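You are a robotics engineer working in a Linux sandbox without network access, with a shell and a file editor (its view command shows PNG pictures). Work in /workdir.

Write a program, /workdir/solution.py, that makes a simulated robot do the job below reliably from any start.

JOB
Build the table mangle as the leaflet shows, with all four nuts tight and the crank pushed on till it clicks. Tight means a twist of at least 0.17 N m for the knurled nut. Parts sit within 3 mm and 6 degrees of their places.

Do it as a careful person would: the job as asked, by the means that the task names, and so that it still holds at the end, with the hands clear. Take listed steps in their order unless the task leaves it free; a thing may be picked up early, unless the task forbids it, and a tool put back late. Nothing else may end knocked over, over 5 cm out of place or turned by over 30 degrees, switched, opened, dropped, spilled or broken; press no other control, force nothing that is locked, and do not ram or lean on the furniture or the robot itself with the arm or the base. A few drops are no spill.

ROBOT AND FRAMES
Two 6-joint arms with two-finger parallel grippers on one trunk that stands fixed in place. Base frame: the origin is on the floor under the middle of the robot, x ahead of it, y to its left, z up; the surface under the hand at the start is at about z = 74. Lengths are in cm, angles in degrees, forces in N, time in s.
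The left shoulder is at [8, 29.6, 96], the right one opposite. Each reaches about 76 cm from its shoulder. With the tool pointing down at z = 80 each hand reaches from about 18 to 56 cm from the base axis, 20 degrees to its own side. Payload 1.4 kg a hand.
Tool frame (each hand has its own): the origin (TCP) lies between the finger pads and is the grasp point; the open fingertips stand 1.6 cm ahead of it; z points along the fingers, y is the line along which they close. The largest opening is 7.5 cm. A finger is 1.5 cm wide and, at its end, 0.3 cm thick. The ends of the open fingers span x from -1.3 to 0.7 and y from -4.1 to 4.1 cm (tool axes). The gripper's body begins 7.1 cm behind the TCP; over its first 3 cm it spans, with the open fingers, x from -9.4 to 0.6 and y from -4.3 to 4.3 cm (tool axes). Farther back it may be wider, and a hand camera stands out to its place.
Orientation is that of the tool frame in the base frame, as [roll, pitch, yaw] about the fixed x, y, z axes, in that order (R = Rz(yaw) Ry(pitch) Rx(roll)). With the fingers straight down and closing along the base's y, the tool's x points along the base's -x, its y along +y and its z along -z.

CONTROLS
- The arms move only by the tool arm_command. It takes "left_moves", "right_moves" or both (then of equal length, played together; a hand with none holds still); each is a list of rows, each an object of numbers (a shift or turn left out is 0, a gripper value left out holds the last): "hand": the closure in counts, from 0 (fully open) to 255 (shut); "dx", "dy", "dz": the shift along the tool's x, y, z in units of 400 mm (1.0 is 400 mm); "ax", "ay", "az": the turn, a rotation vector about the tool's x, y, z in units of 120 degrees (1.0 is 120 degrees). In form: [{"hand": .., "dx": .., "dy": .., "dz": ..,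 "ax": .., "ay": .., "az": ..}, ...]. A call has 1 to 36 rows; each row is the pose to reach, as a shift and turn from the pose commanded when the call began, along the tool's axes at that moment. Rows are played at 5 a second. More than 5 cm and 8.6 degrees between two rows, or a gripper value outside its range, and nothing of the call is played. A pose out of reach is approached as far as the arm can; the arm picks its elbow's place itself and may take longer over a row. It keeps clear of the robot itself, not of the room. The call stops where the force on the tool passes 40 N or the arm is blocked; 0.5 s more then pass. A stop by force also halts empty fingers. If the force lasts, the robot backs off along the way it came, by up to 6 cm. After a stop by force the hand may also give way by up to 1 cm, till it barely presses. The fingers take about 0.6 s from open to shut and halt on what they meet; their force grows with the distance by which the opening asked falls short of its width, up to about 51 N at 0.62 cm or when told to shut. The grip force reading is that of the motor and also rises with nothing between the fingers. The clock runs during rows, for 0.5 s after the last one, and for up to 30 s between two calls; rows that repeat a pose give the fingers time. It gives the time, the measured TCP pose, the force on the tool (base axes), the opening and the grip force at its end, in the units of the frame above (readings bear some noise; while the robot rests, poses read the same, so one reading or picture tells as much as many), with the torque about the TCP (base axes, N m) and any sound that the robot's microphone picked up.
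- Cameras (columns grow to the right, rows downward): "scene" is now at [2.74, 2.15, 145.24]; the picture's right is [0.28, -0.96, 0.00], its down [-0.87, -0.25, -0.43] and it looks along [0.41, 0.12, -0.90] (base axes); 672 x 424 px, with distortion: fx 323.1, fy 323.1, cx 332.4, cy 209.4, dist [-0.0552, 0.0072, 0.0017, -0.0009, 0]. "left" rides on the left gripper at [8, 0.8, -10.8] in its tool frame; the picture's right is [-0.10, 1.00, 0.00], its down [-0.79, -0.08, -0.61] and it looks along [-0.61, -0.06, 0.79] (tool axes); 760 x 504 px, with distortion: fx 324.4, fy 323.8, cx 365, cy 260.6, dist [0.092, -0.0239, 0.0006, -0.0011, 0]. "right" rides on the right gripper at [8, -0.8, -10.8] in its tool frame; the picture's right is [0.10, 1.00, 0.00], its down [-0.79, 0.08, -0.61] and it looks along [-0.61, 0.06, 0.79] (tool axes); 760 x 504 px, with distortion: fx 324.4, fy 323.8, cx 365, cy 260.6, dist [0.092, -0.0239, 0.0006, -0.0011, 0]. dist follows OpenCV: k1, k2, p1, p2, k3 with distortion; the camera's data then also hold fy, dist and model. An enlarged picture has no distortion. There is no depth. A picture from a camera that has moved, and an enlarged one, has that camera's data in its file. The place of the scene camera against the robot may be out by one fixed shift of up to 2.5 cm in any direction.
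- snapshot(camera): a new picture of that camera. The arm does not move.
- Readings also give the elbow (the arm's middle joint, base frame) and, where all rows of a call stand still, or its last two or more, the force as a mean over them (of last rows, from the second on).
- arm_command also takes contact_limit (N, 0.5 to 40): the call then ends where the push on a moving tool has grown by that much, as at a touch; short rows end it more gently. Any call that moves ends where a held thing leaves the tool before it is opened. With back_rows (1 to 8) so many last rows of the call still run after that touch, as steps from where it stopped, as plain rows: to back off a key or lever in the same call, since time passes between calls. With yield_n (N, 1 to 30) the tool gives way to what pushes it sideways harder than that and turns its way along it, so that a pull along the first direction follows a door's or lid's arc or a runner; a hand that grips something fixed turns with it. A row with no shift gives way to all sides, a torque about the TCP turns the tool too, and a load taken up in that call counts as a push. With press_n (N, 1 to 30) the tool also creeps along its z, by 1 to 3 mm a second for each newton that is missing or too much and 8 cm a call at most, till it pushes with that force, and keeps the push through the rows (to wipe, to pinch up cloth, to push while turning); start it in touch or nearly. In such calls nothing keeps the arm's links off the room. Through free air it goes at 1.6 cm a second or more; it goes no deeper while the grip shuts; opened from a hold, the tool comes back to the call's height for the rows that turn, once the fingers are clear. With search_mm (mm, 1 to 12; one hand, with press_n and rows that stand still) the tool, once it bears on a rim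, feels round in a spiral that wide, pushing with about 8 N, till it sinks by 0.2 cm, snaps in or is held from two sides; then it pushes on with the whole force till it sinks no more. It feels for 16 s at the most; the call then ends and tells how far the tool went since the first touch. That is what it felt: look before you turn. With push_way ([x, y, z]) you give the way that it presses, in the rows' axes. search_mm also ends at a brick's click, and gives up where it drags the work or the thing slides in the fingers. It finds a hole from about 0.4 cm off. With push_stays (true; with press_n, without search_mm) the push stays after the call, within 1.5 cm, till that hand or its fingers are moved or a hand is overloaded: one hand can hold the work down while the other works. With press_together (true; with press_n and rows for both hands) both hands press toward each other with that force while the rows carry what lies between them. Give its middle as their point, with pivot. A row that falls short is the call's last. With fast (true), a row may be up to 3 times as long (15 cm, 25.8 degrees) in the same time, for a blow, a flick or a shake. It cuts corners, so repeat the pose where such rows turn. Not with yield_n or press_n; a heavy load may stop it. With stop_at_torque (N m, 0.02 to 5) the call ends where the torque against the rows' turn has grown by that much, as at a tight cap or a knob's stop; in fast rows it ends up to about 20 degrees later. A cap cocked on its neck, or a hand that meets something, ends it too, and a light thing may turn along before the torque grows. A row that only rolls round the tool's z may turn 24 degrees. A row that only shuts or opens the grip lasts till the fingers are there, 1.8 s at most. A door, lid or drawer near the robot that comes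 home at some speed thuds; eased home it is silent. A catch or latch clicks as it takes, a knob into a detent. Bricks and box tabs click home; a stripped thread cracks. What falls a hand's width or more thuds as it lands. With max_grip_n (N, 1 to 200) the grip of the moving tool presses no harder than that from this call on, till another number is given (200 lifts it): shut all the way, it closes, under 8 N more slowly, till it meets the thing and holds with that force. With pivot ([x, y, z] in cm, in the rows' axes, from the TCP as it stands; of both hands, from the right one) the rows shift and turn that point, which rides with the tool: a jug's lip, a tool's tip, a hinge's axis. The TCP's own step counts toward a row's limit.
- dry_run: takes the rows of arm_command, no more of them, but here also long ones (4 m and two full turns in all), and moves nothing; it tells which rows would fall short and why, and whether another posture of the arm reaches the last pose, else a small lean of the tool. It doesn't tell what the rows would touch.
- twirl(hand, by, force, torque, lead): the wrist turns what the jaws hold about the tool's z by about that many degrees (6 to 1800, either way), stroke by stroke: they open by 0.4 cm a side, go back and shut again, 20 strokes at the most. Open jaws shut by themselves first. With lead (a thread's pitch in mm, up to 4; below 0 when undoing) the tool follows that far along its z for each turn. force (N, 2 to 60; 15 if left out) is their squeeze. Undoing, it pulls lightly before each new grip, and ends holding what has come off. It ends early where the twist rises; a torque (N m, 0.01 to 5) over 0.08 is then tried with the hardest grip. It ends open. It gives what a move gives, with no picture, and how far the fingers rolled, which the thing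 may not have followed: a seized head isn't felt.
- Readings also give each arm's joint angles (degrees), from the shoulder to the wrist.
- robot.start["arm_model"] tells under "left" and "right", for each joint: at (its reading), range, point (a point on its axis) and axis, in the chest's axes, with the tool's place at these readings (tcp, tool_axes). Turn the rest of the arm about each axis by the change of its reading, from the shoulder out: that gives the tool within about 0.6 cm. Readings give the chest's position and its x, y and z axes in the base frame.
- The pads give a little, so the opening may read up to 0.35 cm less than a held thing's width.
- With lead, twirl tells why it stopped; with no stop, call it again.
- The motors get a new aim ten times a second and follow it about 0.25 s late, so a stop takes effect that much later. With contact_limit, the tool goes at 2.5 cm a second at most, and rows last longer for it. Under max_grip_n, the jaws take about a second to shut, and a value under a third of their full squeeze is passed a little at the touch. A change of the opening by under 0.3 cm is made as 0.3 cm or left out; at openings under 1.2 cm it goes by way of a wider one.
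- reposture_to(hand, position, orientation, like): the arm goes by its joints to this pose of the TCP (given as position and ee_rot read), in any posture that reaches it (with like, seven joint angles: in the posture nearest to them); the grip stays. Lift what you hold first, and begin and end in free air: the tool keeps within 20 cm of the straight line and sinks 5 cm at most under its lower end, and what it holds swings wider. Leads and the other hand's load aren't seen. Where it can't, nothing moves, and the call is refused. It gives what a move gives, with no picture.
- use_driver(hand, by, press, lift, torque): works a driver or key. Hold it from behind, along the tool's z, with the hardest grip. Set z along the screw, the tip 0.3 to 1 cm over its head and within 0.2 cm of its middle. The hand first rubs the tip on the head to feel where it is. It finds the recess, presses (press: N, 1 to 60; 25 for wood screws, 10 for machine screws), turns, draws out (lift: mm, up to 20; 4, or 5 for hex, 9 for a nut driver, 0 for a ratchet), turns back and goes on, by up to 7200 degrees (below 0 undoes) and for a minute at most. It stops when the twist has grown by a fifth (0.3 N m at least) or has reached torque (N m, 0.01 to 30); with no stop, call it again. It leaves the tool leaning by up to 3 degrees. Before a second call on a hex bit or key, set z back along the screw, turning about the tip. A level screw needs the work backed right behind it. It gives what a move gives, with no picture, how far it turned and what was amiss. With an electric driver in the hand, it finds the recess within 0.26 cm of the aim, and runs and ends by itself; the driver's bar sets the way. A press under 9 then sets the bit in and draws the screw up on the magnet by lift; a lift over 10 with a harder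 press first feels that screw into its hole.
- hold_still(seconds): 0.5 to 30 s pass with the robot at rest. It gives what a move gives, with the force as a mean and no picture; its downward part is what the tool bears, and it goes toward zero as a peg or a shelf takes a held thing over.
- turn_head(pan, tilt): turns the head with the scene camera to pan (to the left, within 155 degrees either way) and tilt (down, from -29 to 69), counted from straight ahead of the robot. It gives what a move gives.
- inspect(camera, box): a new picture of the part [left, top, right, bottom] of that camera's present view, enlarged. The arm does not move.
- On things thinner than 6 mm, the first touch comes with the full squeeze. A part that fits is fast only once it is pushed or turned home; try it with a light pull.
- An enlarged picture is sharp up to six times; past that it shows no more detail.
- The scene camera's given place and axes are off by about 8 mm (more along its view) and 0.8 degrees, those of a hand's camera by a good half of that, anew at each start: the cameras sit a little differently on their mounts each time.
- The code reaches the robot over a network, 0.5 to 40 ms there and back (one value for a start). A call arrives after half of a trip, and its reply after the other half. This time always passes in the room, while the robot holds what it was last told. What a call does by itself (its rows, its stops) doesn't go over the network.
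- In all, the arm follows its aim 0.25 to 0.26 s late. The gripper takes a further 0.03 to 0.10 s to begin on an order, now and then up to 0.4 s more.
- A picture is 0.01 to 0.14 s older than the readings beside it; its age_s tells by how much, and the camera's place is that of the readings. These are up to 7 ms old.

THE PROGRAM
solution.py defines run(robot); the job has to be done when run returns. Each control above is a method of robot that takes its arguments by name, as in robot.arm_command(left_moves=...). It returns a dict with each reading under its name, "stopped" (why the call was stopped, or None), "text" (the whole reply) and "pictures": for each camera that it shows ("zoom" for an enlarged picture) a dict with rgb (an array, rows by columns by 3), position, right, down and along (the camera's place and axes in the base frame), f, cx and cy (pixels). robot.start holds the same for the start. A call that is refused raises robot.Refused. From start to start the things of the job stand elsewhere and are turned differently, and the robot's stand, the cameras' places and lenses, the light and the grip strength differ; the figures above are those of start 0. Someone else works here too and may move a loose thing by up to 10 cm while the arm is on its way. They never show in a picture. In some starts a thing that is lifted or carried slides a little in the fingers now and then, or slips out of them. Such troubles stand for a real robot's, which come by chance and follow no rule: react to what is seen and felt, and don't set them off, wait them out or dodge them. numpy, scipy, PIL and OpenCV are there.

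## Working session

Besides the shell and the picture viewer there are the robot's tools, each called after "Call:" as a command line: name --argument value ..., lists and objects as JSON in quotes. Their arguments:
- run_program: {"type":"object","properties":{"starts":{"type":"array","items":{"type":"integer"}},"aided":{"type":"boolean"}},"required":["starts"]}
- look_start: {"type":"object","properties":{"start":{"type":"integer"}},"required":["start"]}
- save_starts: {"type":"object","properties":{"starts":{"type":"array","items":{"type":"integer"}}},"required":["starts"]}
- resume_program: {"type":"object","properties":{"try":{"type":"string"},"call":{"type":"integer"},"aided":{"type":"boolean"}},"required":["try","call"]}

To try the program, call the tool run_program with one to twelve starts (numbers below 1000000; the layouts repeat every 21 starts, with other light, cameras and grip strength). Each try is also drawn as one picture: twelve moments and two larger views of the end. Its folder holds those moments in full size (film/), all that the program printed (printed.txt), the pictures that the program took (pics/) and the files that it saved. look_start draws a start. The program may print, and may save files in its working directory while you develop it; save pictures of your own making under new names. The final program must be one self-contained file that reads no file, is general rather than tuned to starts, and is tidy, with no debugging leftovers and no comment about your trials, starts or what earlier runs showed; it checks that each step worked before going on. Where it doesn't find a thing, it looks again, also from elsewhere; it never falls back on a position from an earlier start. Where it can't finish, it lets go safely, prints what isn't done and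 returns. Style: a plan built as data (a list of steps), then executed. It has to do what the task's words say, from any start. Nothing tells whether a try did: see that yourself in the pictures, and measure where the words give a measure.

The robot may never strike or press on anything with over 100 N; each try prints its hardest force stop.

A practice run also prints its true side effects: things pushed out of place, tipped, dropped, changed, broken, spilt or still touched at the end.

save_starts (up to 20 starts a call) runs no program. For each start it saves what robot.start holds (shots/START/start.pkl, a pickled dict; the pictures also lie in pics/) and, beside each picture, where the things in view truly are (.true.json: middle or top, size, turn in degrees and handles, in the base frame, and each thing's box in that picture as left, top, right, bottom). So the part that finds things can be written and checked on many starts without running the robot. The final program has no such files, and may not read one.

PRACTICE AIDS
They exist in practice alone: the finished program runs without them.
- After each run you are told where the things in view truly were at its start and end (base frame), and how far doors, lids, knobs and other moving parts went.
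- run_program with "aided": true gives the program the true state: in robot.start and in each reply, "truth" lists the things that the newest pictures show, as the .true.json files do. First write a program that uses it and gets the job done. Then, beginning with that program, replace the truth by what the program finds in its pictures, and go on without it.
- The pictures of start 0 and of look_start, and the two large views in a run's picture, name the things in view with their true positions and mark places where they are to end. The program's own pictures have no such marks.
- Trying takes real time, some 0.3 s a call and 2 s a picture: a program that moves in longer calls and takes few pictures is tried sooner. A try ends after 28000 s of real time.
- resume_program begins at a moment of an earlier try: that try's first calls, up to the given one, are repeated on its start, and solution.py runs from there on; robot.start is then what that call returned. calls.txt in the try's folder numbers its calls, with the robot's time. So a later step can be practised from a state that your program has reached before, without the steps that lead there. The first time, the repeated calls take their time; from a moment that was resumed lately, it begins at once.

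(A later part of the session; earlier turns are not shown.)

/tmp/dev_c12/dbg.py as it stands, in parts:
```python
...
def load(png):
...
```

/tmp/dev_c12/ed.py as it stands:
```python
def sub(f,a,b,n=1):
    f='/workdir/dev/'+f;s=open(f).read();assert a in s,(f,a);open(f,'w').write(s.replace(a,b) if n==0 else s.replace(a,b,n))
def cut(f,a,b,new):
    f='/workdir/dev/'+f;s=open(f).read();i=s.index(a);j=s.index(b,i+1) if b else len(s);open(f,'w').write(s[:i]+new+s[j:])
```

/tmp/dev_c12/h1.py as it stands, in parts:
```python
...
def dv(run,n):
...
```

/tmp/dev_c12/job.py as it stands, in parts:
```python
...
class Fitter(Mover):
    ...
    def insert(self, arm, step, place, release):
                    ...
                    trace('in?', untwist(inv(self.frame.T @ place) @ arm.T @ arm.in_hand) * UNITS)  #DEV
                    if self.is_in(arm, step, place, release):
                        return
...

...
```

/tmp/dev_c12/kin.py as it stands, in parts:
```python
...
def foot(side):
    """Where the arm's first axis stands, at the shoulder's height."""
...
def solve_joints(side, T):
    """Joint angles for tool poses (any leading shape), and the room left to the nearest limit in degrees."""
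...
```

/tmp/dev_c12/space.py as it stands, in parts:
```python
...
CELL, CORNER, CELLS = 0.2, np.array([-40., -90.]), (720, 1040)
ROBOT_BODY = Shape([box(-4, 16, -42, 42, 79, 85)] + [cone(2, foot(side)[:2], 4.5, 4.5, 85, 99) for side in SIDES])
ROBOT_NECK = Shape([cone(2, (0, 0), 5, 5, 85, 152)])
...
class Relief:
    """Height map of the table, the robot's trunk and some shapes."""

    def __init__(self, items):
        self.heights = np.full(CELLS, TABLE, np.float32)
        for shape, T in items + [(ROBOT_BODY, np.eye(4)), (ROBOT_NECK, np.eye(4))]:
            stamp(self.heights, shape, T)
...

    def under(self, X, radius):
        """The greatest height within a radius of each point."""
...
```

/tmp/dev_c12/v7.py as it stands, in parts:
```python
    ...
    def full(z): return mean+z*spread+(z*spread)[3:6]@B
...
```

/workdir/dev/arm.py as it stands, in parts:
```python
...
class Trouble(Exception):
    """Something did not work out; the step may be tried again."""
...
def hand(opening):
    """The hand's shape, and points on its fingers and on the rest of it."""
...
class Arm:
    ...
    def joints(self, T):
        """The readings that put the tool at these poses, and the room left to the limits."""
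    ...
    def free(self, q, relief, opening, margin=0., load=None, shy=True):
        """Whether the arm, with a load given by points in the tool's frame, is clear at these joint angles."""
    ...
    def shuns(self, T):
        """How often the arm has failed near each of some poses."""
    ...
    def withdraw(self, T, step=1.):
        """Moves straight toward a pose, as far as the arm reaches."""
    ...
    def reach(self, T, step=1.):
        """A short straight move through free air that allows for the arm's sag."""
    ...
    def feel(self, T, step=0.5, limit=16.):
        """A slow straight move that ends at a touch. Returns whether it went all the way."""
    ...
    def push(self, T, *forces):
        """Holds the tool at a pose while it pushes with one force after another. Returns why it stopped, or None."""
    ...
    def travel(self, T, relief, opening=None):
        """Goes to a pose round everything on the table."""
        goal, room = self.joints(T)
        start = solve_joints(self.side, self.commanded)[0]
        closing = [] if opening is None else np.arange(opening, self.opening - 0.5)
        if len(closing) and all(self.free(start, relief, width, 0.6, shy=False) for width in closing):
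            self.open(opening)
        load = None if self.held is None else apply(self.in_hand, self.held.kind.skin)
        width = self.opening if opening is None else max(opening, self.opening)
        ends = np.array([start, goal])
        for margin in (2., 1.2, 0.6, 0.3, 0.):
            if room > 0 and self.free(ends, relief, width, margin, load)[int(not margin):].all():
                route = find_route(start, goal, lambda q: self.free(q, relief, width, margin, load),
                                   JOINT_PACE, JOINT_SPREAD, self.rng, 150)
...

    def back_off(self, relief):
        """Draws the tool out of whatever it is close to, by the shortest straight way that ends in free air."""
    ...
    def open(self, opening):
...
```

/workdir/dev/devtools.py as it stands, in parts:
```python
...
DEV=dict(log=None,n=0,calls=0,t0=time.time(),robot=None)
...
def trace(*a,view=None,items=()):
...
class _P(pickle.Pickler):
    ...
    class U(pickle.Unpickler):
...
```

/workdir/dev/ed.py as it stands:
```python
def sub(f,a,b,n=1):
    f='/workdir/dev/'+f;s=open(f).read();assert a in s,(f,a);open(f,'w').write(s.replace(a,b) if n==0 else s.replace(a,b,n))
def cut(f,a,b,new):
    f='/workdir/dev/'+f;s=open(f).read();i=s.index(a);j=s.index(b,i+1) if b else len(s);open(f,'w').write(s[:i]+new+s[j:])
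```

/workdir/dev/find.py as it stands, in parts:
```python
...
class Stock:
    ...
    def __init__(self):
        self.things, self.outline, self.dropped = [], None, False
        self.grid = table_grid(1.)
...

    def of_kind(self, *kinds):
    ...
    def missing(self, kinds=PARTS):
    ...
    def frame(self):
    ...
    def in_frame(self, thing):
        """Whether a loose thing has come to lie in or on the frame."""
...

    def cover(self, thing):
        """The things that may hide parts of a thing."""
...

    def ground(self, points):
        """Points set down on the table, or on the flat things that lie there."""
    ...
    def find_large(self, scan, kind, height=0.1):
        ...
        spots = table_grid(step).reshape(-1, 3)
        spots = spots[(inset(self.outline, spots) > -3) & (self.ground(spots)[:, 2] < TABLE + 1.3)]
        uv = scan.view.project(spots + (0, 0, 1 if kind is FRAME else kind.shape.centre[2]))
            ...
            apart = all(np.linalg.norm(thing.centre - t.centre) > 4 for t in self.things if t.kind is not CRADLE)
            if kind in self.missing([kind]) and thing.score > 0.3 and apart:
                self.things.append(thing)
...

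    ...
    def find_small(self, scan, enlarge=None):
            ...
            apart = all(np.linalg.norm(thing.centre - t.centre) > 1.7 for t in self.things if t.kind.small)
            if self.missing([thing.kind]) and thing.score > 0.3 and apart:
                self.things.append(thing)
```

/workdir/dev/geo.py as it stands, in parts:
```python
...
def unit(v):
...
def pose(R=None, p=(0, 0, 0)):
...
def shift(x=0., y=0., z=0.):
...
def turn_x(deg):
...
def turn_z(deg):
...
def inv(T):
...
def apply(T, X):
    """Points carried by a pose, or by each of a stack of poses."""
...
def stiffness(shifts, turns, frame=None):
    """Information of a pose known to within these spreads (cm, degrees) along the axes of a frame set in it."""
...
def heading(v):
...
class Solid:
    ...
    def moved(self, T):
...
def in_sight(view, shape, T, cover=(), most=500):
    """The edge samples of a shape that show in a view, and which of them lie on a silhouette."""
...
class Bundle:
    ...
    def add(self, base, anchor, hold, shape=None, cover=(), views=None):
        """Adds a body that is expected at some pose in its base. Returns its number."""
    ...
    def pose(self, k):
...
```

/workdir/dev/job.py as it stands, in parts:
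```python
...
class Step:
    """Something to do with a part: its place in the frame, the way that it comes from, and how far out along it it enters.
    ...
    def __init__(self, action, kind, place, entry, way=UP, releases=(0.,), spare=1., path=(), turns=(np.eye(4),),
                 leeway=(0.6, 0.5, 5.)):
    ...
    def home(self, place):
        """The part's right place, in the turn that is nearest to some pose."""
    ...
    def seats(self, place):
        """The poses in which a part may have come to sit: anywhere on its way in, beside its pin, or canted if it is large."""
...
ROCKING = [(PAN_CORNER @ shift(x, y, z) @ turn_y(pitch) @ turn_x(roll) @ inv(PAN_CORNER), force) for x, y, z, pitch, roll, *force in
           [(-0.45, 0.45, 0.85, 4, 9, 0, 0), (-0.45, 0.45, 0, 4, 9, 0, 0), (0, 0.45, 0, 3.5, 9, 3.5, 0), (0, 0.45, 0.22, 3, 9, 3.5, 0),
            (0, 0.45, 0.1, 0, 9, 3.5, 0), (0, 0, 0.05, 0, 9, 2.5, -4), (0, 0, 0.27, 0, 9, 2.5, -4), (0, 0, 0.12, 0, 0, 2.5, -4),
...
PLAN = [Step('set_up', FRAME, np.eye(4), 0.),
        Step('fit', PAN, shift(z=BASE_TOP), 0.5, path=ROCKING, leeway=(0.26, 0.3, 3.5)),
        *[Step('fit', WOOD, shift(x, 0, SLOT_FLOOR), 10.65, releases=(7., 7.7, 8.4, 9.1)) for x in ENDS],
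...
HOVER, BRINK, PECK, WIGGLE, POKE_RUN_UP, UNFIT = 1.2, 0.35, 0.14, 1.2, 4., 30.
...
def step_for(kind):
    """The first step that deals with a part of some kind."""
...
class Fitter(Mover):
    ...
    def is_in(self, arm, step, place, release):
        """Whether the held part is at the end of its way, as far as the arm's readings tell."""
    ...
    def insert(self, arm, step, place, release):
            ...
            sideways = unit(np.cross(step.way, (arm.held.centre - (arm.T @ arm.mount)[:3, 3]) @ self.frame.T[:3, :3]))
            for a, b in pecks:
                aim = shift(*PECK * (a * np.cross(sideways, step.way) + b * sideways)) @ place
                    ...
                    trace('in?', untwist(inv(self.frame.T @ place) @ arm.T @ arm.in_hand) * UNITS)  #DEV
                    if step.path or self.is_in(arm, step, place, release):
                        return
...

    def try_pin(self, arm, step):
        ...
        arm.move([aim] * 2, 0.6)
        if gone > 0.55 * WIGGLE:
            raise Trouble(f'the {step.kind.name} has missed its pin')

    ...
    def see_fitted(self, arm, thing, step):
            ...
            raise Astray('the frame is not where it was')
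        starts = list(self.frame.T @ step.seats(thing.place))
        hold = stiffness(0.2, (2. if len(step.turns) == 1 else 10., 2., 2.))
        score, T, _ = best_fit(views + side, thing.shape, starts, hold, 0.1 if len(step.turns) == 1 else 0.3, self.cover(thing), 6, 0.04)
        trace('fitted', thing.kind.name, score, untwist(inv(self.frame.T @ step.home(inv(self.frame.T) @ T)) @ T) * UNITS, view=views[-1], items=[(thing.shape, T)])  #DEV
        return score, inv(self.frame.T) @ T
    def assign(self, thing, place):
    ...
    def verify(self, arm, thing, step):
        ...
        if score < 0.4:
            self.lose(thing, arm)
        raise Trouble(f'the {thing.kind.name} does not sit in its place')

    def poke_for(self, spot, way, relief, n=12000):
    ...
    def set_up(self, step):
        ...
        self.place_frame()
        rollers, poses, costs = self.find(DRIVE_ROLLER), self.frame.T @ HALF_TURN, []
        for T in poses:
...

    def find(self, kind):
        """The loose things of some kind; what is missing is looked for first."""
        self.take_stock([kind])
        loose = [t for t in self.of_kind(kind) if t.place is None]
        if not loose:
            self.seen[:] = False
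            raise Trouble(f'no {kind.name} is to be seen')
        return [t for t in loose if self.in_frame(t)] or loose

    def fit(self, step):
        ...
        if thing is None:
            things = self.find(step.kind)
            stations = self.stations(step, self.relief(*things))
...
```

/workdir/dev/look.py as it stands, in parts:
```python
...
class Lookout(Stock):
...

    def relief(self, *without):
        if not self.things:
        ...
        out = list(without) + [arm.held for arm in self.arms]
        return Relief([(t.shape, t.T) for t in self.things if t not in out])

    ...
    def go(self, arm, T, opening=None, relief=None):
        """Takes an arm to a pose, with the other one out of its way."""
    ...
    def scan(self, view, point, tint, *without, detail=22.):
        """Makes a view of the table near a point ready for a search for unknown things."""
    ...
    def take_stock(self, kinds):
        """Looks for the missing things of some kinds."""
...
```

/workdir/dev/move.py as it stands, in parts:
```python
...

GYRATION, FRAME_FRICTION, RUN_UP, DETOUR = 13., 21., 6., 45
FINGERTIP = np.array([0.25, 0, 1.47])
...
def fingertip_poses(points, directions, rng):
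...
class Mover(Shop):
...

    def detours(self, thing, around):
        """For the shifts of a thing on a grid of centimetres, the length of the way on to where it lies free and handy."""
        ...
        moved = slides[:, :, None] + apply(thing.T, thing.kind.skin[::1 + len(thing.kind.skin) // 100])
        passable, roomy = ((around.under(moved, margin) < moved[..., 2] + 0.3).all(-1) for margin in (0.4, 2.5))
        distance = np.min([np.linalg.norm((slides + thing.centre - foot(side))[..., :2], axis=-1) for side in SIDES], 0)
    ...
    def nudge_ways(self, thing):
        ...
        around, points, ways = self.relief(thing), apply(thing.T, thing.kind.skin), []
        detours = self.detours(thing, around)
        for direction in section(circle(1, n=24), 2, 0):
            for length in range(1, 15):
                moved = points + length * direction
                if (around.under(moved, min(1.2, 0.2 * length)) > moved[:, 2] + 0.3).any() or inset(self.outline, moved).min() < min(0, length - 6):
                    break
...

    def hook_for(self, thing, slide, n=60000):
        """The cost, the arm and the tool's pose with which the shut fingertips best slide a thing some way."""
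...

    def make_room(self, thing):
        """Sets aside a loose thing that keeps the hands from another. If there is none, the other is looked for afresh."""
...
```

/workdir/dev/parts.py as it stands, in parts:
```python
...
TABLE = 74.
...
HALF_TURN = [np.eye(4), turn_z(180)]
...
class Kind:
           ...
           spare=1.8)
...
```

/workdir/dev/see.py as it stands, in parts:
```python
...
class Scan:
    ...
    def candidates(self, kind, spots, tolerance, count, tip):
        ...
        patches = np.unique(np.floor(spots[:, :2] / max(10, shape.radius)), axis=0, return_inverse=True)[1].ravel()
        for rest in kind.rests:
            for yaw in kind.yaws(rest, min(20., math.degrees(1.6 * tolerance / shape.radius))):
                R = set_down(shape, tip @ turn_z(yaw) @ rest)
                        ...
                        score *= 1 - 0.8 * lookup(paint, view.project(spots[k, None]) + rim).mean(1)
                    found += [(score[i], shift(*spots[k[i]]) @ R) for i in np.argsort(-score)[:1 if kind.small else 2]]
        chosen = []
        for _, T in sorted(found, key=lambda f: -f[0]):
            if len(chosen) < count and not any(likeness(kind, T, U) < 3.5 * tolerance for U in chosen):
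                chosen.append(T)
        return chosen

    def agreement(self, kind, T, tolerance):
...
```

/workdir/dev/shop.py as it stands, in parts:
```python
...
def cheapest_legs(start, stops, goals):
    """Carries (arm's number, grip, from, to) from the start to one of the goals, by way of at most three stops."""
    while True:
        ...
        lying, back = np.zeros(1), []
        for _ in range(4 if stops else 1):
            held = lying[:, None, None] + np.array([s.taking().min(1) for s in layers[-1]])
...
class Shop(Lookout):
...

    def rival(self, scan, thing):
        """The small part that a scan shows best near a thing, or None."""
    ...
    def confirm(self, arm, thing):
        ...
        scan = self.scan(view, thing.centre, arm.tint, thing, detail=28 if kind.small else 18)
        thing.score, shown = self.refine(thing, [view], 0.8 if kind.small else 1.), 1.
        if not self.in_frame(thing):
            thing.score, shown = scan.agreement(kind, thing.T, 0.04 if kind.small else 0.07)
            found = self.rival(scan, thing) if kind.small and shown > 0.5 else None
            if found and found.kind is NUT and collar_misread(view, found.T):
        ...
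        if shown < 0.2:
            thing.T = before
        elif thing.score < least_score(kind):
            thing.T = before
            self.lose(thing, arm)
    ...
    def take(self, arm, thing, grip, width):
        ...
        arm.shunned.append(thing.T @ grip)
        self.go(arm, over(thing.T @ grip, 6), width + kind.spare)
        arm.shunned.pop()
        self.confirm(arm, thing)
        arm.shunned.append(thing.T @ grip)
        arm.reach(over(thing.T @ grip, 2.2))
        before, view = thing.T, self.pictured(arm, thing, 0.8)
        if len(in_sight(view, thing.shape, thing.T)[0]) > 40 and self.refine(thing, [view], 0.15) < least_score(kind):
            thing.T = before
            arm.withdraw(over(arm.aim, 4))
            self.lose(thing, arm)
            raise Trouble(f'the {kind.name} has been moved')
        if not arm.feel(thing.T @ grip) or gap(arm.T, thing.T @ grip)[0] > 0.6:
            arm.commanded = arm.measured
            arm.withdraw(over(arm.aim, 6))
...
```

```bash
cd /workdir/dev; export PYTHONPATH=.:$PYTHONPATH; sed -n 1,60p kin.py | grep -v '^$' | head -60; cat > v5.py <<'E'
from u5 import *
shop=st('047_start44/state_21.pkl'); arm=shop.left; rng=np.random.default_rng(0)
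R0=Relief([])
for lean in (30,40,50,55,60,65,70):
    n=20000; d=rng.uniform(60,76,n); az=math.radians(35); l=math.radians(lean)
    tips=np.c_[8+d*math.cos(az),29.6+d*math.sin(az),np.full(n,74.7)]
    T=fingertip_poses(tips,np.tile([math.sin(l)*math.cos(az),math.sin(l)*math.sin(az),-math.cos(l)],(n,1)),rng)
    q,room=arm.joints(T); ok=room>2; ok[ok]=arm.free(q[ok],R0,0,.15,shy=False)
    print(lean, d[ok].max().round(1) if ok.any() else None, ok.sum())
c=shop.of_kind(CRANK)[0]
for T in (c.T,dv('047_start44',495).items[0]):
  c.T=T
  for a in range(150,300,15):
    s=8*np.array([math.cos(math.radians(a)),math.sin(math.radians(a)),0]); cost,ar,U=shop.hook_for(c,s); print(a,round(cost,1),None if U is None else ((U[:3,3]-c.centre).round(1),U[:3,2].round(2)),end='; ')
  print()
E
python3 v5.py; python3 - <<'E'
import json,glob
for s in (2,23,44):
    for f in glob.glob('/workdir/shots/%d/pics/*.true.json'%s):
        j=json.load(open(f))
        for t in (j if isinstance(j,list) else j.get('things',[])):
            if 'crank' in str(t.get('name')): print(s,t)
E
```

```text
from geo import *
# ---------------------------------------------------------------- the arms
SIDES = {'left': 1, 'right': -1}
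RANGES = np.array([[-148, 173], [-88, 118], [2, 175], [-88, 88], [2, 178], [-118, 118]], float)
UPPER_ARM, FOREARM, WRIST = 26.4, math.hypot(24.5, 6), 7.4
TOOL_DOWN = pose(np.diag([-1., 1, -1]))
FULL_OPENING, TIP = 7.5, 1.55
# Cross sections of a finger: z, back edge x, inner and outer y counted from the pad.
FINGER = [(1.47, -0.1, 0, 0.2), (1.45, -0.39, 0, 0.25), (0.6, -1.19, 0, 0.39), (-0.4, -2.04, 0, 0.58),
          (-1.4, -2.87, 0, 0.81), (-2.2, -3.66, 0.1, 1.12), (-3.1, -4.5, 0.15, 1.52), (-4.2, -5.91, 0.25, 1.98),
          (-5.1, -8.2, 0.29, 2.34)]
FINGER_FRONT = 0.64
def foot(side):
    """Where the arm's first axis stands, at the shoulder's height."""
    return np.array([6., 30 * SIDES[side], 96])
def tool(yaw=0., lean=0., roll=0., at=(0, 0, 0)):
    """Tool pose: fingers down, leaned forward about the closing line, rolled sideways, then yawed."""
    return shift(*at) @ turn_z(yaw) @ turn_y(-lean) @ turn_x(roll) @ TOOL_DOWN
def spin(axis, angle):
    R = np.zeros(np.shape(angle) + (3, 3))
    i, j = (axis + 1) % 3, (axis + 2) % 3
    R[..., axis, axis] = 1
    R[..., i, i] = R[..., j, j] = np.cos(angle)
    R[..., j, i] = np.sin(angle)
    R[..., i, j] = -R[..., j, i]
    return R
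def chain(side, q):
    """Tool poses for joint angles in degrees (any leading shape), and centres of balls that wrap the arm."""
    s, a = SIDES[side], np.radians(q)
    base = spin(2, -s * a[..., 0])
    upper = base @ spin(1, a[..., 1])
    fore = upper @ spin(1, a[..., 2])
    wrist = fore @ spin(1, a[..., 3])
    R = wrist @ spin(0, -s * a[..., 4]) @ spin(1, a[..., 5]) @ np.array([[1., 0, 0], [0, 0, -s], [0, s, 0]])
    elbow = foot(side) + 2 * base[..., 0] + UPPER_ARM * upper[..., 2]
    fourth = elbow + fore @ np.array([-6, 0, 24.5])
    fifth = fourth + WRIST * wrist[..., 2]
    T = np.zeros(R.shape[:-2] + (4, 4))
    T[..., :3, :3], T[..., :3, 3], T[..., 3, 3] = R, fifth + R @ np.array([4.4, 0, 16.63]), 1
    balls = [elbow, fourth, fifth, fifth - 3.5 * wrist[..., 0], fifth - 7 * wrist[..., 0]]
    balls += [elbow + fore @ np.array([-6, 0, k]) for k in (6., 12., 18.)] + [elbow - 9 * upper[..., 2]]
    return T, np.stack(balls, -2)
def solve_joints(side, T):
    """Joint angles for tool poses (any leading shape), and the room left to the nearest limit in degrees."""
    s = SIDES[side]
    x, z = T[..., :3, 0], T[..., :3, 2]
    wrist = T[..., :3, 3] - 16.63 * z - 4.4 * x - foot(side)
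    azimuth = np.arctan2(wrist[..., 1], wrist[..., 0])
30 66.2 2254
40 69.6 5480
50 71.6 7113
55 72.3 5208
60 73.1 3421
65 None 0
70 None 0
150 2.8 (array([ 1.2, -5.4,  0.9]), array([ 0.51,  0.58, -0.64])); 165 inf None; 180 inf None; 195 inf None; 210 inf None; 225 inf None; 240 inf None; 255 6.6 (array([-5.8,  5.4,  0.7]), array([ 0.76,  0.27, -0.59])); 270 4.4 (array([-5.1,  5.1,  0.9]), array([ 0.45,  0.57, -0.69])); 285 3.5 (array([-5.4,  4.6,  1. ]), array([ 0.64,  0.52, -0.57])); 
150 2.9 (array([ 0.1, -5.2,  0.7]), array([ 0.71,  0.22, -0.67])); 165 inf None; 180 inf None; 195 inf None; 210 inf None; 225 inf None; 240 6.9 (array([-4.3,  5.6,  0.5]), array([ 0.8 ,  0.41, -0.45])); 255 5.6 (array([-5.5,  5.2,  0.1]), array([ 0.77,  0.39, -0.51])); 270 5.0 (array([-5.9,  5.1,  0.1]), array([ 0.71,  0.41, -0.57])); 285 2.6 (array([-4.2, -0.3,  0.4]), array([ 0.51,  0.52, -0.69])); 
```

```bash
cd /workdir; a=$(grep 'STEP 23 ' runs/047_start56/log.txt | cut -d' ' -f1 | tr -d c); W=150 ./L 047_start56 $a 9999 ' (sided|room|rest|side|frame|collar|lower) ' | grep -v -E 'poked .* False' | head -50; for s in 43 46 60 48; do grep -E 'TROUBLE' runs/047_start$s/log.txt | cut -d' ' -f1,3-14 | grep -v -E 'spring|rail' | cut -c1-100| head -12; done
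```

```text
c1661 STATE 22 t=3170 real=5305
c1661 STEP 23 click crank
c1661 poke right 1.33 [-.90 .03 -.43] [-.04 -1.00 .01] 2.00
c1696 fitted crank .50 [.38 -.06 -.03 .02 3.82 -.53] #516
c1696 verify .50 (0.46 .33 3.86)
c1696 TROUBLE the crank does not click
c1696 poke right .47 [-.97 .14 -.18] [-.11 -.98 -.16] 2.00
c1716 REPLY arm_command {} t: 3259.9 | heard: snap | stops so far: 1
c1716 poked 15.00 16.80 [-.91 -.21 .13] .97 True
c1727 fitted crank .51 [-.22 -.06 .02 0 -.35 -.41] #520
c1727 verify .51 (-.17 .10 .54)
c1728   TRUE drive roller [.98 .02 8.20] 90 tilt 90 [5.30 11.00]
c1728   TRUE top roller [-.32 .03 13.10] -90 tilt 90 [10.40 15.80]
c1729 STATE 23 t=3288 real=5528
c1729 STEP 24 centre drive roller
c1735 float .72 [-.34 .02 8.21] #523
c1735 float .82 [-.27 .02 13.16] #524
c1735 poke left 1.00 [.92 -.07 -.39] [.40 .06 .91] .34
c1742 poked 0 3.29 [-.11 .01 -.09] .33 True
c1743 poked 0 1.22 [-.09 .05 -.09] .72 True
c1744 poked 2.50 3.75 [-.05 0 -.03] .66 True
c1745 poked 5.00 8.19 [.05 -.04 -.14] .84 True
c1746 poked 7.50 7.69 [.08 .08 -.11] .75 True
c1747 poked 10 10.83 [.22 .01 -.04] .49 True
c1748 poked 10 9.61 [.23 0 -.04] .55 True
c1749 poked 12.50 9.94 [.23 .07 .04] .33 True
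c1750 poked 15.00 11.69 [.28 .06 .09] .50 True
c1751 poked 17.50 11.19 [.46 .03 .34] 1.53 True
c1759 float .70 [.05 .02 8.21] #528
c1759 float .86 [.09 -.01 13.15] #529
c1760   TRUE drive roller [1.43 .04 8.20] 90 tilt 90 [5.30 11.10]
c1760   TRUE top roller [0 0 13.10] -91.00 tilt 90 [10.40 15.80]
c1761 STATE 24 t=3331 real=5603
c1761 STEP 25 hang crank
c1765 fitted crank .51 [.18 .10 -.05 0 .03 .08] #532
c1765 swing 10.08
c1765 poke left 4.18 [.24 -.16 -.96] [-.91 .30 -.28] 1.00
c1772 poked 0 2.24 [-.06 .17 -.02] .76 True
c1773 poked 0 1.59 [-.15 .15 -.10] .41 True
c1774 poked 2.50 1.43 [-.17 -.16 -.18] .61 True
c1775 poked 2.50 1.87 [-.32 -.61 -.27] 1.07 True
c1776 poked 2.50 2.35 [-.34 -1.07 -.35] 1.07 True
c1783 fitted crank .53 [.14 -.02 .05 0 -.48 -.06] #536
c1783 swing -5.46
c1783 poke left 1.44 [.08 .90 -.44] [-.86 -.16 -.49] .54
c1790 poked 0 1.04 [.08 -.01 .04] .33 True
c1791 poked 0 1.13 [-.09 .38 -.12] .26 True
c1792 poked 0 .75 [-.11 .69 -.16] .23 True
c1799 fitted crank .50 [.14 -.01 .06 0 -.04 0] #540
c1799 swing -5.02
c301 the drip pan lies badly in the fingers
c765 the right arm does not get where it is sent
c1389 no grip is to be had on the feed board
c1454 no grip is to be had on the crank
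c250 the wooden bearing lies the other way round
c348 the wooden bearing lies otherwise than it seemed
c366 the wooden bearing lies otherwise than it seemed
c541 the left arm was stopped: stopped in row 5 (left hand): the
c605 the left arm was stopped: stopped in row 8 (left hand): the
c605 no free way for the left arm
c639 the brass bearing has been moved
c794 the right arm does not get where it is sent
c1017 the knurled nut has missed its pin
c1241 the nut does not come tight
c1398 the knurled nut lies otherwise than it seemed
c1596 the feed board does not sit in its place
c761 the knurled nut lies the other way round
c765 the knurled nut lies otherwise than it seemed
c993 no grip is to be had on the knurled nut
c1155 the knurled nut is out of reach
c1170 the knurled nut is out of reach
c1181 the knurled nut is out of reach
c1192 the knurled nut is out of reach
c1418 the crank is no longer where it was
c1437 the crank is no longer where it was
c1459 no grip is to be had on the crank
c1670 the crank does not go in
c1815 the crank does not go in
c408 the wooden bearing lies otherwise than it seemed
c620 the brass bearing lies otherwise than it seemed
c1312 the feed board has been moved
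c1666 the end of the top roller is not to be made out
```

```bash
cd /workdir; W=150 ./L 047_start56 1799 9999 ' (sided|room|rest|side|frame|collar|lower) ' | cut -c1-130 | head -30; W=150 ./L 047_start56 1662 1690 ' (sided|room|rest|side|frame|collar|lower) ' | tail -8;  W=150 ./L 047_start46 1596 1596 ' (sided|room|rest|side|frame|collar|lower) '; grep -c . runs/047_start56/printed.txt
```

```text
c1799 fitted crank .50 [.14 -.01 .06 0 -.04 0] #540
c1799 swing -5.02
c1799 poke left 1.01 [.11 .91 -.39] [-.98 .04 -.18] .65
c1806 poked 0 .68 [-.05 0 -.06] .17 True
c1807 poked 0 .02 [-.11 .36 -.16] .24 True
c1808 poked 0 2.20 [-.17 .70 -.08] .51 True
c1811 TROUBLE no free way for the left arm
c1816 fitted crank .48 [.16 -.09 0 0 -.31 .39] #544
c1816 swing -4.79
c1816 poke left 1.52 [.09 .86 -.51] [-.99 0 -.17] .48
c1823 poked 0 .24 [.03 -.06 .09] .53 True
c1824 poked 0 .23 [-.04 .16 .04] .56 True
c1825 poked 0 -.08 [0 .38 .07] .49 True
c1826 poked 0 .85 [-.02 .48 .05] .54 True
c1833 fitted crank .46 [.15 .08 .03 0 .07 .33] #548
c1833 swing -5.16
c1833 poke left 1.00 [.03 .93 -.37] [-.97 -.06 -.22] .66
c1840 poked 0 .56 [.01 .03 .08] .34 True
c1841 poked 0 .23 [-.04 .25 .05] .38 True
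c1842 poked 0 2.51 [.01 .43 .07] .47 True
c1843 poked 0 .10 [-.06 .61 .02] .42 True
c1844 poked 0 1.59 [-.06 .61 .02] .42 True
c1845 poked 2.50 1.09 [-.06 .75 .09] .47 True
c1848 TROUBLE no free way for the left arm
c1853 fitted crank .50 [.14 -.05 -.02 0 -.46 -.12] #552
c1853 swing -4.34
c1853 poke left 1.10 [-.01 .91 -.40] [-1.00 -.04 -.06] .43
c1860 poked 0 .01 [.06 -.02 .01] .33 True
c1861 poked 0 1.02 [.06 .16 .05] .34 True
c1862 poked 0 -.28 [.07 .36 .06] .38 True
c1679 poked 15.00 13.76 [-.89 .03 -.74] 1.48 False
c1680 poked 17.50 16.26 [-.93 .03 -.70] 1.47 False
c1681 poked 20 19.29 [-1.05 .01 -.67] 1.61 False
c1682 poked 20 20.23 [-1.08 -.02 -.68] 1.57 False
c1683 poked 22.50 22.84 [-1.15 -.05 -.66] 1.67 False
c1684 poked 25.00 23.69 [-1.22 -.04 -.64] 1.95 False
c1685 poked 27.50 24.76 [-1.31 -.10 -.63] 1.97 False
c1686 poked 30 29.54 [-1.41 -.12 -.72] 1.83 False
c1596 fitted feed board .83 [-.03 -.09 .73 .87 3.23 .57] #481
c1596 verify .83 (1.55 .09 3.40)
c1596 TROUBLE the feed board does not sit in its place
c1596 legs feed board 1 3.68 left leans 6.36 10.41 [48.65 17.87 83.65] [48.55 17.90 82.32]
0
```

```bash
cd /workdir; mkdir -p bak/c16; cp dev/*.py bak/c16/; cd dev; export PYTHONPATH=.:$PYTHONPATH; cat > p1.py <<'E'
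from ed import *
# candidates: the best of each way of lying
sub('see.py','''        for rest in kind.rests:
            for yaw in kind.yaws(rest, min(20.''','''        for way, rest in enumerate(kind.rests):
            for yaw in kind.yaws(rest, min(20.''')
sub('see.py','''found += [(score[i], shift(*spots[k[i]]) @ R) for i''','''found += [(score[i], way, shift(*spots[k[i]]) @ R) for i''')
sub('see.py','''        chosen = []
        for _, T in sorted(found, key=lambda f: -f[0]):
            if len(chosen) < count and not any(likeness(kind, T, U) < 3.5 * tolerance for U in chosen):
                chosen.append(T)
        return chosen
''','''        chosen, ways = [], set()
        for score, way, T in sorted(found, key=lambda f: -f[0]):
            new = kind.small and way not in ways and score > 0.15
            if new or len(chosen) < count and not any(likeness(kind, T, U) < 3.5 * tolerance for U in chosen):
                chosen.append(T)
                ways.add(way)
        return chosen
''')
# confirm
sub('shop.py','''        thing.score, shown = self.refine(thing, [view], 0.8 if kind.small else 1.), 1.
        if not self.in_frame(thing):
            thing.score, shown = scan.agreement(kind, thing.T, 0.04 if kind.small else 0.07)
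''','''        thing.score = edges = self.refine(thing, [view], 0.8 if kind.small else 1.)
        shown = 1.
        if not self.in_frame(thing):
            thing.score, shown = scan.agreement(kind, thing.T, 0.04 if kind.small else 0.07)
            thing.score = max(thing.score, edges - 0.12) if kind is SPRING else thing.score
''')
sub('shop.py','''        self.go(arm, over(thing.T @ grip, 6), width + kind.spare)
        arm.shunned.pop()
        self.confirm(arm, thing)
        arm.shunned.append(thing.T @ grip)
        arm.reach(over(thing.T @ grip, 2.2))
        before, view = thing.T, self.pictured(arm, thing, 0.8)
        if len(in_sight(view, thing.shape, thing.T)[0]) > 40 and self.refine(thing, [view], 0.15) < least_score(kind):
            thing.T = before
            arm.withdraw(over(arm.aim, 4))
            self.lose(thing, arm)
            raise Trouble(f'the {kind.name} has been moved')
''','''        self.go(arm, over(thing.T @ grip, 6), width + kind.spare)
        self.confirm(arm, thing)
        arm.reach(over(thing.T @ grip, 2.2))
        before, view = thing.T, self.pictured(arm, thing, 0.8)
        if len(in_sight(view, thing.shape, thing.T)[0]) > 40 and self.refine(thing, [view], 0.15) < least_score(kind):
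            thing.T = before
            if self.refine(thing, [view], 0.7) < least_score(kind) + 0.1:
                thing.T = before
                arm.withdraw(over(arm.aim, 4))
                self.lose(thing, arm)
                raise Trouble(f'the {kind.name} has been moved')
            arm.reach(over(thing.T @ grip, 2.2))
''')
sub('shop.py','by way of at most three stops','by way of at most four stops')
sub('shop.py','range(4 if stops else 1)','range(5 if stops else 1)')
sub('job.py','gone > 0.55 * WIGGLE','gone > 0.7 * WIGGLE')
# false finds
sub('find.py','self.things, self.outline, self.dropped = [], None, False','self.things, self.ghosts, self.outline, self.dropped = [], [], None, False')
sub('find.py','''    def cover(self, thing):''','''    def believable(self, thing):
        """Whether a find is good enough; it has to be better where finds of its kind have come to nothing before."""
        count = sum(t.kind is thing.kind and np.linalg.norm(t.centre - thing.centre) < 1 + t.shape.radius for t in self.ghosts)
        return thing.score > 0.3 + 0.08 * max(0, count - 1)

    def cover(self, thing):''')
sub('find.py','spots[(inset(self.outline, spots) > -3) &','spots[(inset(self.outline, spots) > -1) &')
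sub('find.py','if kind in self.missing([kind]) and thing.score > 0.3 and apart:','if self.missing([kind]) and self.believable(thing) and apart:')
sub('find.py','if self.missing([thing.kind]) and thing.score > 0.3 and apart:','if self.missing([thing.kind]) and self.believable(thing) and apart:')
sub('shop.py','''            thing.T = before
            self.lose(thing, arm)
            raise Trouble(f'the {kind.name} is no longer where it was')''','''            thing.T = before
            self.miss(thing, arm)''')
sub('shop.py','''                self.lose(thing, arm)
                raise Trouble(f'the {kind.name} has been moved')
            arm.reach''','''                self.miss(thing, arm)
            arm.reach''')
sub('shop.py','''    def rival(self, scan, thing):''','''    def miss(self, thing, arm):
        """Gives up a thing that a close picture does not show where the map has it."""
        self.ghosts.append(thing)
        self.lose(thing, arm)
        raise Trouble(f'the {thing.kind.name} is no longer where it was')

    def rival(self, scan, thing):''')
# start of a route
sub('arm.py','''        goal, room = self.joints(T)
        start = solve_joints(self.side, self.commanded)[0]
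''','''        load = None if self.held is None else apply(self.in_hand, self.held.kind.skin)
        if not self.free(solve_joints(self.side, self.commanded)[0], relief, self.opening, 0., load, shy=False):
            self.back_off(relief)
        goal, room = self.joints(T)
        start = solve_joints(self.side, self.commanded)[0]
''')
sub('arm.py','''            self.open(opening)
        load = None if self.held is None else apply(self.in_hand, self.held.kind.skin)
        width''','''            self.open(opening)
        width''')
E
python3 p1.py; grep -n "def back_off" -A12 arm.py | head -3; grep -n "class Bundle" -B1 -A3 geo.py | head; grep -n "def edge_score" -A14 geo.py
```

```text
273:    def back_off(self, relief):
274-        """Draws the tool out of whatever it is close to, by the shortest straight way that ends in free air."""
275-        load = None if self.held is None else apply(self.in_hand, self.held.kind.skin)
450-
451:class Bundle:
452-    """Bodies that are fitted to several views together. Each hangs on another one by a soft tie; body 0 stands still."""
453-
454-    def __init__(self):
440:def edge_score(views, shape, T, tolerance, cover=(), most=500):
441-    """Mean support of the shape's visible edges, silhouettes counting double."""
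442-    total, count = 0., 1e-9
443-    for view in views:
444-        t = Trace(view, shape, T, 2.5 * tolerance, in_sight(view, shape, T, cover, most))
445-        if t.n:
446-            weights = 0.5 + 0.5 * t.contour
447-            total, count = total + weights @ t.support(T, tolerance), count + weights.sum()
448-    return total / count
449-
450-
451-class Bundle:
452-    """Bodies that are fitted to several views together. Each hangs on another one by a soft tie; body 0 stands still."""
453-
454-    def __init__(self):
```

```bash
cd /workdir/dev; export PYTHONPATH=.:$PYTHONPATH; cat > p2.py <<'E'
from ed import *
# pan
cut('job.py','           [(-0.45, 0.45, 0.85','PLAN = ','''           [(-0.55, 0.65, 0.85, 4, 10.5, 0, 0), (-0.55, 0.65, -0.15, 4, 10.5, 0, 0), (0, 0.65, -0.2, 3.5, 10.5, 3.5, 0),
            (0, 0.65, 0.22, 3, 10.5, 3.5, 0), (0, 0.65, 0.05, 0, 10.5, 3.5, 0), (0, 0, -0.05, 0, 10, 2.5, -4), (0, 0, 0.27, 0, 9, 2.5, -4),
            (0, 0, 0.12, 0, 0, 2.5, -4), (0, 0, -0.2, 0, 0, 1, -2), (0, 0, -0.2, 0, 0, 0, 0)]]
''')
sub('job.py','''                    if step.path or self.is_in(arm, step, place, release):''','''                    if self.is_in(arm, step, place, release):''')
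sub('job.py','''            for a, b in pecks:''','''            for a, b in [(0, 0)] if step.path else pecks:''')
sub('job.py',"Step('fit', PAN, shift(z=BASE_TOP), 0.5,","Step('fit', PAN, shift(z=BASE_TOP), 0.56,")
# wider search for a large part that is not in any of its seats
sub('job.py','''        starts = list(self.frame.T @ step.seats(thing.place))
        hold = stiffness(0.2, (2. if len(step.turns) == 1 else 10., 2., 2.))
        score, T, _ = best_fit(views + side, thing.shape, starts, hold, 0.1 if len(step.turns) == 1 else 0.3, self.cover(thing), 6, 0.04)
''','''        starts, turning = list(self.frame.T @ step.seats(thing.place)), len(step.turns) > 1
        hold = stiffness(0.2, (10. if turning else 2., 2., 2.))
        score, T, _ = best_fit(views + side, thing.shape, starts, hold, 0.3 if turning else 0.1, self.cover(thing), 6, 0.04)
        if score < 0.4 and not thing.kind.small and not turning:
            starts = [self.frame.T @ shift(x, y, z) @ step.home(thing.place) @ turn_z(yaw) @ turn_x(roll) for x in (-0.7, 0, 0.7)
                      for y in np.arange(-3, 3.1, 0.6) for z in (0.4, step.entry) for yaw in (-5, 0, 5) for roll in (-7, 0, 7)]
            score, T, _ = best_fit(views + side, thing.shape, starts, stiffness(0.6, 5.), 0.3, self.cover(thing), 8, 0.04)
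''')
sub('job.py','''    def find(self, kind):
        """The loose things of some kind; what is missing is looked for first."""
        self.take_stock([kind])
        loose = [t for t in self.of_kind(kind) if t.place is None]
        if not loose:
            self.seen[:] = False
            raise Trouble(f'no {kind.name} is to be seen')
''','''    def find(self, step):
        """The loose things that a step can use; what is missing is looked for first.

        If none is on the table, the next try looks whether one has dropped into its place."""
        kind = step.kind
        self.take_stock([kind])
        loose = [t for t in self.of_kind(kind) if t.place is None]
        if not loose:
            self.seen[:], self.ghosts = False, []
            if step.action == 'fit' and self.last_place is not None:
                self.things.append(Thing(kind, None))
                self.assign(self.things[-1], step.place)
            raise Trouble(f'no {kind.name} is to be seen')
''')
sub('job.py','things = self.find(step.kind)','things = self.find(step)')
sub('job.py','self.find(DRIVE_ROLLER), self.frame.T @ HALF_TURN','self.find(step_for(DRIVE_ROLLER)), self.frame.T @ HALF_TURN')
# nudging
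sub('space.py','''    def __init__(self, items):
        self.heights = np.full(CELLS, TABLE, np.float32)
        for shape, T in items + [(ROBOT_BODY, np.eye(4)), (ROBOT_NECK, np.eye(4))]:''','''    def __init__(self, items, trunk=True):
        self.heights = np.full(CELLS, TABLE, np.float32)
        for shape, T in items + [(ROBOT_BODY, np.eye(4)), (ROBOT_NECK, np.eye(4))] * trunk:''')
sub('look.py','''    def relief(self, *without):''','''    def relief(self, *without, trunk=True):''')
sub('look.py','''for t in self.things if t not in out])''','''for t in self.things if t not in out], trunk)''')
E
python3 p2.py; grep -n "set_up" -A14 job.py | sed -n 16,34p
```

```text
--
317:    def set_up(self, step):
318-        """Puts the frame within reach, and lets its x point to the end at which the crank is better fitted."""
319-        self.place_frame()
320-        rollers, poses, costs = self.find(step_for(DRIVE_ROLLER)), self.frame.T @ HALF_TURN, []
321-        for T in poses:
322-            self.set_frame(T)
323-            cost = UNFIT
324-            with suppress(NoGrip):
325-                cost = self.legs_for(rollers, list(self.stations(step_for(DRIVE_ROLLER), self.relief(*self.of_kind(*PARTS[1:])))))[3]
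326-            costs.append(min(cost, UNFIT) + self.crank_cost())
327-            trace('roller end', cost, costs[-1])  #DEV
328-        self.set_frame(poses[np.argmin(costs)])
329-
330-    def turn(self, step):
331-        """Moves the frame again if the crank is out of reach; with the rollers off their cradle there is more room."""
```

```bash
cd /workdir/dev; export PYTHONPATH=.:$PYTHONPATH; cat > p3.py <<'E'
from ed import *
sub('job.py','''    def find(self, step):
        """The loose things that a step can use; what is missing is looked for first.

        If none is on the table, the next try looks whether one has dropped into its place."""
        kind = step.kind
''','''    def find(self, kind, place=None):
        """The loose things of some kind; what is missing is looked for first.

        If none is on the table, the next try looks whether one has dropped into some place of the frame."""
''')
sub('job.py',"if step.action == 'fit' and self.last_place is not None:","if place is not None and self.last_place is not None:")
sub('job.py',"self.assign(self.things[-1], step.place)","self.assign(self.things[-1], place)")
sub('job.py','things = self.find(step)','things = self.find(step.kind, step.place)')
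sub('job.py','self.find(step_for(DRIVE_ROLLER)), self.frame.T @ HALF_TURN','self.find(DRIVE_ROLLER), self.frame.T @ HALF_TURN')
sub('move.py','''    def detours(self, thing, around):''','''    def detours(self, thing):''')
sub('move.py','''        passable, roomy = ((around.under(moved, margin) < moved[..., 2] + 0.3).all(-1) for margin in (0.4, 2.5))''',
'''        passable, roomy = ((self.relief(thing, trunk=trunk).under(moved, margin) < moved[..., 2] + 0.3).all(-1)
                           for trunk, margin in ((False, 0.4), (True, 2.5)))''')
sub('move.py','''        detours = self.detours(thing, around)
''','''        detours, others = self.detours(thing), self.relief(thing, trunk=False)
''')
sub('move.py','if (around.under(moved, min(1.2, 0.2 * length))','if (others.under(moved, min(1.2, 0.2 * length))')
cut('move.py','    def hook_for','    def make_room','''    def hook_for(self, thing, slide, n=40000):
        """The cost, the arm and the tool's pose with which the shut fingertips best slide a thing some way.

        They get behind it, or else they press on it."""
        u, options, direction = self.rng.uniform, [], unit(slide)
        alone, around = Relief([(thing.shape, thing.T)], False), self.relief(thing)
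        across, rim, ends = np.cross(UP, direction), apply(thing.T, thing.kind.skin), hand(0)[1][hand(0)[1][:, 2] > -3]

        def overlap(T):
            points = apply(T, ends)
            return (alone.under(points, 0.1) - points[..., 2]).clip(0)

        tips = rim[self.rng.integers(len(rim), size=n)] - direction * u(0, 4.5, (n, 1))
        tips[:, 2] = around.under(tips, 0.6) + u(0.35, 1.4, n)
        for arm in self.arms:
            lean = np.radians(u(0, 68, n))
            swing = np.radians(heading(thing.centre - foot(arm.side))) + u(-1, 1, n) * np.interp(lean, (0.4, 0.9), (np.pi, 0.4))
            T = fingertip_poses(tips, np.c_[np.sin(lean) * np.cos(swing), np.sin(lean) * np.sin(swing), -np.cos(lean)], self.rng)
            T = T[arm.joints(T)[1] > 2][:3000]
            depth = overlap(T).max(1, initial=0)
            T[:, 2, 3] += (depth - PRESS_DEPTH).clip(0)
            q, room = arm.joints(np.array([raised(T, 0.3 + PRESS_DEPTH), raised(T, 3), *(shift(*slide * share) @ T for share in (0, 0.5, 1.2))]))
            ok = np.nonzero(room.min(0) > 1.8)[0]
            ok = ok[arm.free(q[0, ok], self.relief(), 0, 0.1, shy=False)]
            ok = ok[arm.free(q[2:, ok], around, 0, 0.1, shy=False).all(0)]
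            T, pressing = T[ok], depth[ok] > 0
            bites = np.array([overlap(shift(*np.where(pressing[:, None], 0.3 * direction + 0.3 * side * across, 2 * direction + 0.6 * side * across).T) @ T)
                              for side in (-1, 1)]) if len(T) else np.zeros((2, 0, 1))
            offset = np.abs(((apply(T, ends) - rim.mean(0)) @ across * bites.sum(0)).sum(1)) / (bites.sum((0, 2)) + 1e-9)
            cost = (5 * offset / thing.shape.radius + 0.5 / (bites.max(2).min(0) + 1e-9) + 2 * (1 + T[:, 2, 2]) + pressing +
                    0.1 * np.maximum(0, 10 - room[:, ok].min(0)) + 2 * arm.shuns(T))
            options += [(c, arm, U, p) for c, U, p in zip(cost, T, pressing) if c < 9]
        return min(options, key=lambda o: o[0], default=(np.inf, None, None, False))

    def nudge(self, thing):
        """Slides a thing that cannot be gripped to a better place with the shut fingertips."""
        options = []
        for rank, slide in enumerate(self.nudge_ways(thing)):
            cost, arm, T, pressing = self.hook_for(thing, slide)
            options += [(cost + 0.2 * rank, arm, T, pressing, slide)] if arm else []
            if len(options) == 5:
                break
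        if not options:
            return self.make_room(thing)
        cost, arm, T, pressing, slide = min(options, key=lambda o: o[0])
        trace('nudge', thing.kind.name, cost, arm.side, slide, T[:3, 3] - thing.centre, T[:3, 2], pressing)  #DEV
        hook = inv(thing.T) @ T
        arm.shunned.append(T)
        self.go(arm, raised(T, 3), 0.)
        self.confirm(arm, thing)
        T = pose(T, apply(thing.T, hook[:3, 3]))
        T = next(U for U in (shift(*unit(slide) * k) @ T for k in np.arange(0, 3, 0.1)) if arm.joints(raised(U, 2))[1] > 1)
        arm.sag = np.zeros(6)
        arm.reach(raised(T, 1.5))
        if arm.feel(T) and not pressing:
            arm.feel(shift(*slide * 1.15) @ raised(T, 0.1 - min(0.7, apply(T, FINGERTIP)[2] - self.ground(T[:3, 3])[2] - 0.35)), limit=25.)
        elif pressing:
            any(arm.push(shift(*slide * share) @ T, -PRESS_FORCE * UP) for share in np.linspace(0, 1.15, 4))
        trace('nudged', (arm.T - T)[:3, 3], np.array(arm['wrist_force']))  #DEV
        thing.T, arm.commanded = shift(*(arm.T - T)[:2, 3] * 0.85) @ thing.T, arm.measured
        arm.withdraw(raised(arm.T, 5))
        self.lose(thing, arm)

''')
sub('move.py','GYRATION, FRAME_FRICTION, RUN_UP, DETOUR = 13., 21., 6., 45','GYRATION, FRAME_FRICTION, RUN_UP, DETOUR, PRESS_DEPTH, PRESS_FORCE = 13., 21., 6., 45, 0.45, 6.')
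E
python3 p3.py; grep -n "^def shift" -A4 geo.py
```

```text
31:def shift(x=0., y=0., z=0.):
32-    return pose(None, (x, y, z))
33-
34-
35-def turn_x(deg):
```

```bash
cd /workdir/dev; export PYTHONPATH=.:$PYTHONPATH; cat > p4.py <<'E'
from ed import *
sub('move.py','''        def overlap(T):
            points = apply(T, ends)
            return''','''        def overlap(points):
            return''')
sub('move.py','depth = overlap(T).max(1, initial=0)','depth = overlap(apply(T, ends)).max(1, initial=0)')
cut('move.py','            T, pressing = T[ok], depth[ok] > 0','            cost = (5 * offset','''            T, pressing, points = T[ok], depth[ok] > 0, apply(T[ok], ends)
            stray = np.where(pressing, 0.35, 0.6)[:, None, None]
            bites = np.array([overlap(points + (5 * stray - 1) * direction + side * stray * across) for side in (-1, 1)])
            offset = np.abs(((points - rim.mean(0)) @ across * bites).sum((0, 2))) / (bites.sum((0, 2)) + 1e-9)
''')
E
python3 p4.py; cat > v6.py <<'E'
from u5 import *
import time
def plan(shop,c):
    t0=time.time();options=[]
    for rank, slide in enumerate(shop.nudge_ways(c)):
        cost, arm, T, pressing = shop.hook_for(c, slide)
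        if arm: options.append(1); print('  ',rank,slide.round(1),round(cost,2),arm.side,(apply(T,FINGERTIP)-c.centre).round(1),T[:3,2].round(2),T[:3,0].round(2),pressing)
        if len(options)==5: break
    print(time.time()-t0)
shop=st('047_start44/state_21.pkl'); c=shop.of_kind(CRANK)[0]
for T in (c.T,dv('047_start44',495).items[0]):
    c.T=T; plan(shop,c)
shop=st('047_start48/state_10.pkl'); plan(shop,shop.of_kind(RAIL)[0])
shop=st('047_start43/state_21.pkl'); plan(shop,shop.of_kind(CRANK)[0])
shop=st('047_start42/state_17.pkl'); plan(shop,[t for t in shop.of_kind(NUT) if t.place is None][0])
E
python3 v6.py
```

```text
   1 [ -7.  -12.1   0. ] 4.31 left [-1.5 -2.   0.5] [ 0.57  0.31 -0.76] [-0.37  0.92  0.09] True
   2 [ -3.6 -13.5   0. ] 2.28 left [-0.3 -1.7  0.4] [ 0.73  0.02 -0.69] [-0.16  0.98 -0.15] True
   3 [-6.9 -4.   0. ] 3.88 left [-1.3 -2.   0.7] [ 0.69  0.3  -0.66] [-0.71  0.46 -0.54] True
   4 [-5.7 -5.7  0. ] 3.01 left [-1.3 -1.2  0.4] [ 0.6   0.43 -0.67] [-0.33  0.9   0.28] True
   5 [-7.7 -2.1  0. ] 2.64 left [0.1 0.6 0.1] [ 0.66  0.47 -0.58] [ 0.5  -0.86 -0.13] False
4.559791088104248
   2 [ -3.6 -13.5   0. ] 2.92 left [ 0.1 -1.8  0.5] [ 0.72  0.44 -0.53] [-0.61  0.76 -0.21] True
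   3 [-13.5   3.6   0. ] 3.39 left [-1.6 -1.2  0.5] [ 0.51  0.61 -0.6 ] [ 0.18 -0.76 -0.62] True
   4 [-7.7 -2.1  0. ] 3.31 left [-1.7 -0.9  0.5] [ 0.69  0.44 -0.57] [ 0.05 -0.81 -0.58] True
   5 [-6.9 -4.   0. ] 2.88 left [-1.  -1.1  0.3] [ 0.74  0.38 -0.56] [ 0.18 -0.91 -0.38] True
   6 [-5.7 -5.7  0. ] 4.31 left [-0.9 -2.3  0.8] [ 0.66  0.44 -0.61] [-0.19 -0.69 -0.7 ] True
4.930145025253296
   0 [ 3.6 13.5  0. ] 1.54 left [ -0.9 -11.4  -0.8] [ 0.04  0.01 -1.  ] [-0.99  0.11 -0.04] False
   1 [4. 0. 0.] 2.1 left [-1.7 -2.2  0.6] [-0.03  0.01 -1.  ] [-0.98 -0.19  0.03] True
   2 [3.9 1.  0. ] 2.03 right [-1.4 -0.6  1.2] [-0.04  0.45 -0.89] [-0.93 -0.34 -0.13] True
   3 [3.5 2.  0. ] 2.43 left [-1.2 -2.3  1.2] [ 0.14  0.12 -0.98] [-0.99  0.02 -0.14] True
   4 [6.9 4.  0. ] 2.19 left [-0.2 -0.1  1.5] [-0.13  0.1  -0.99] [-0.55 -0.83 -0.02] True
6.853790998458862
   0 [-13.5  -3.6   0. ] 1.92 left [1.  0.  0.1] [ 0.65  0.45 -0.61] [ 0.48 -0.87 -0.12] False
   1 [-12.1  -7.    0. ] 2.07 left [-0.2 -0.5  0.1] [ 0.64  0.35 -0.68] [ 0.27 -0.94 -0.23] False
   2 [-14.   0.   0.] 2.55 left [-1.1 -0.2  0.3] [ 0.68  0.25 -0.69] [-0.18  0.97  0.17] True
   3 [-9.9 -9.9  0. ] 2.6 left [-0.6 -1.2  0.3] [ 0.72 -0.11 -0.69] [ 0.11  0.99 -0.05] True
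   4 [ -7.  -12.1   0. ] 2.74 left [-1.1 -1.5  0.5] [ 0.68  0.29 -0.67] [ 0.37 -0.93 -0.04] True
4.4525229930877686
   0 [0. 8. 0.] 0.85 left [-0.2 -2.1  0.1] [-0.1  -0.11 -0.99] [-0.91 -0.4   0.14] False
   1 [ 0. 14.  0.] 0.52 left [-0.4 -1.8 -0.4] [-0.26  0.06 -0.96] [-0.63  0.75  0.21] False
   2 [-1.   3.9  0. ] 0.5 left [ 0.3 -2.3 -0.3] [-0.16 -0.09 -0.98] [-0.6  -0.79  0.17] False
   3 [-2.1  7.7  0. ] 0.73 left [ 0.4 -1.4 -0.1] [ 0.06  0.12 -0.99] [-0.72  0.7   0.04] False
   4 [-3.6 13.5  0. ] 0.43 left [ 0.4 -2.2 -0.4] [ 0.02 -0.03 -1.  ] [-0.78 -0.63 -0.  ] False
11.289430856704712
```

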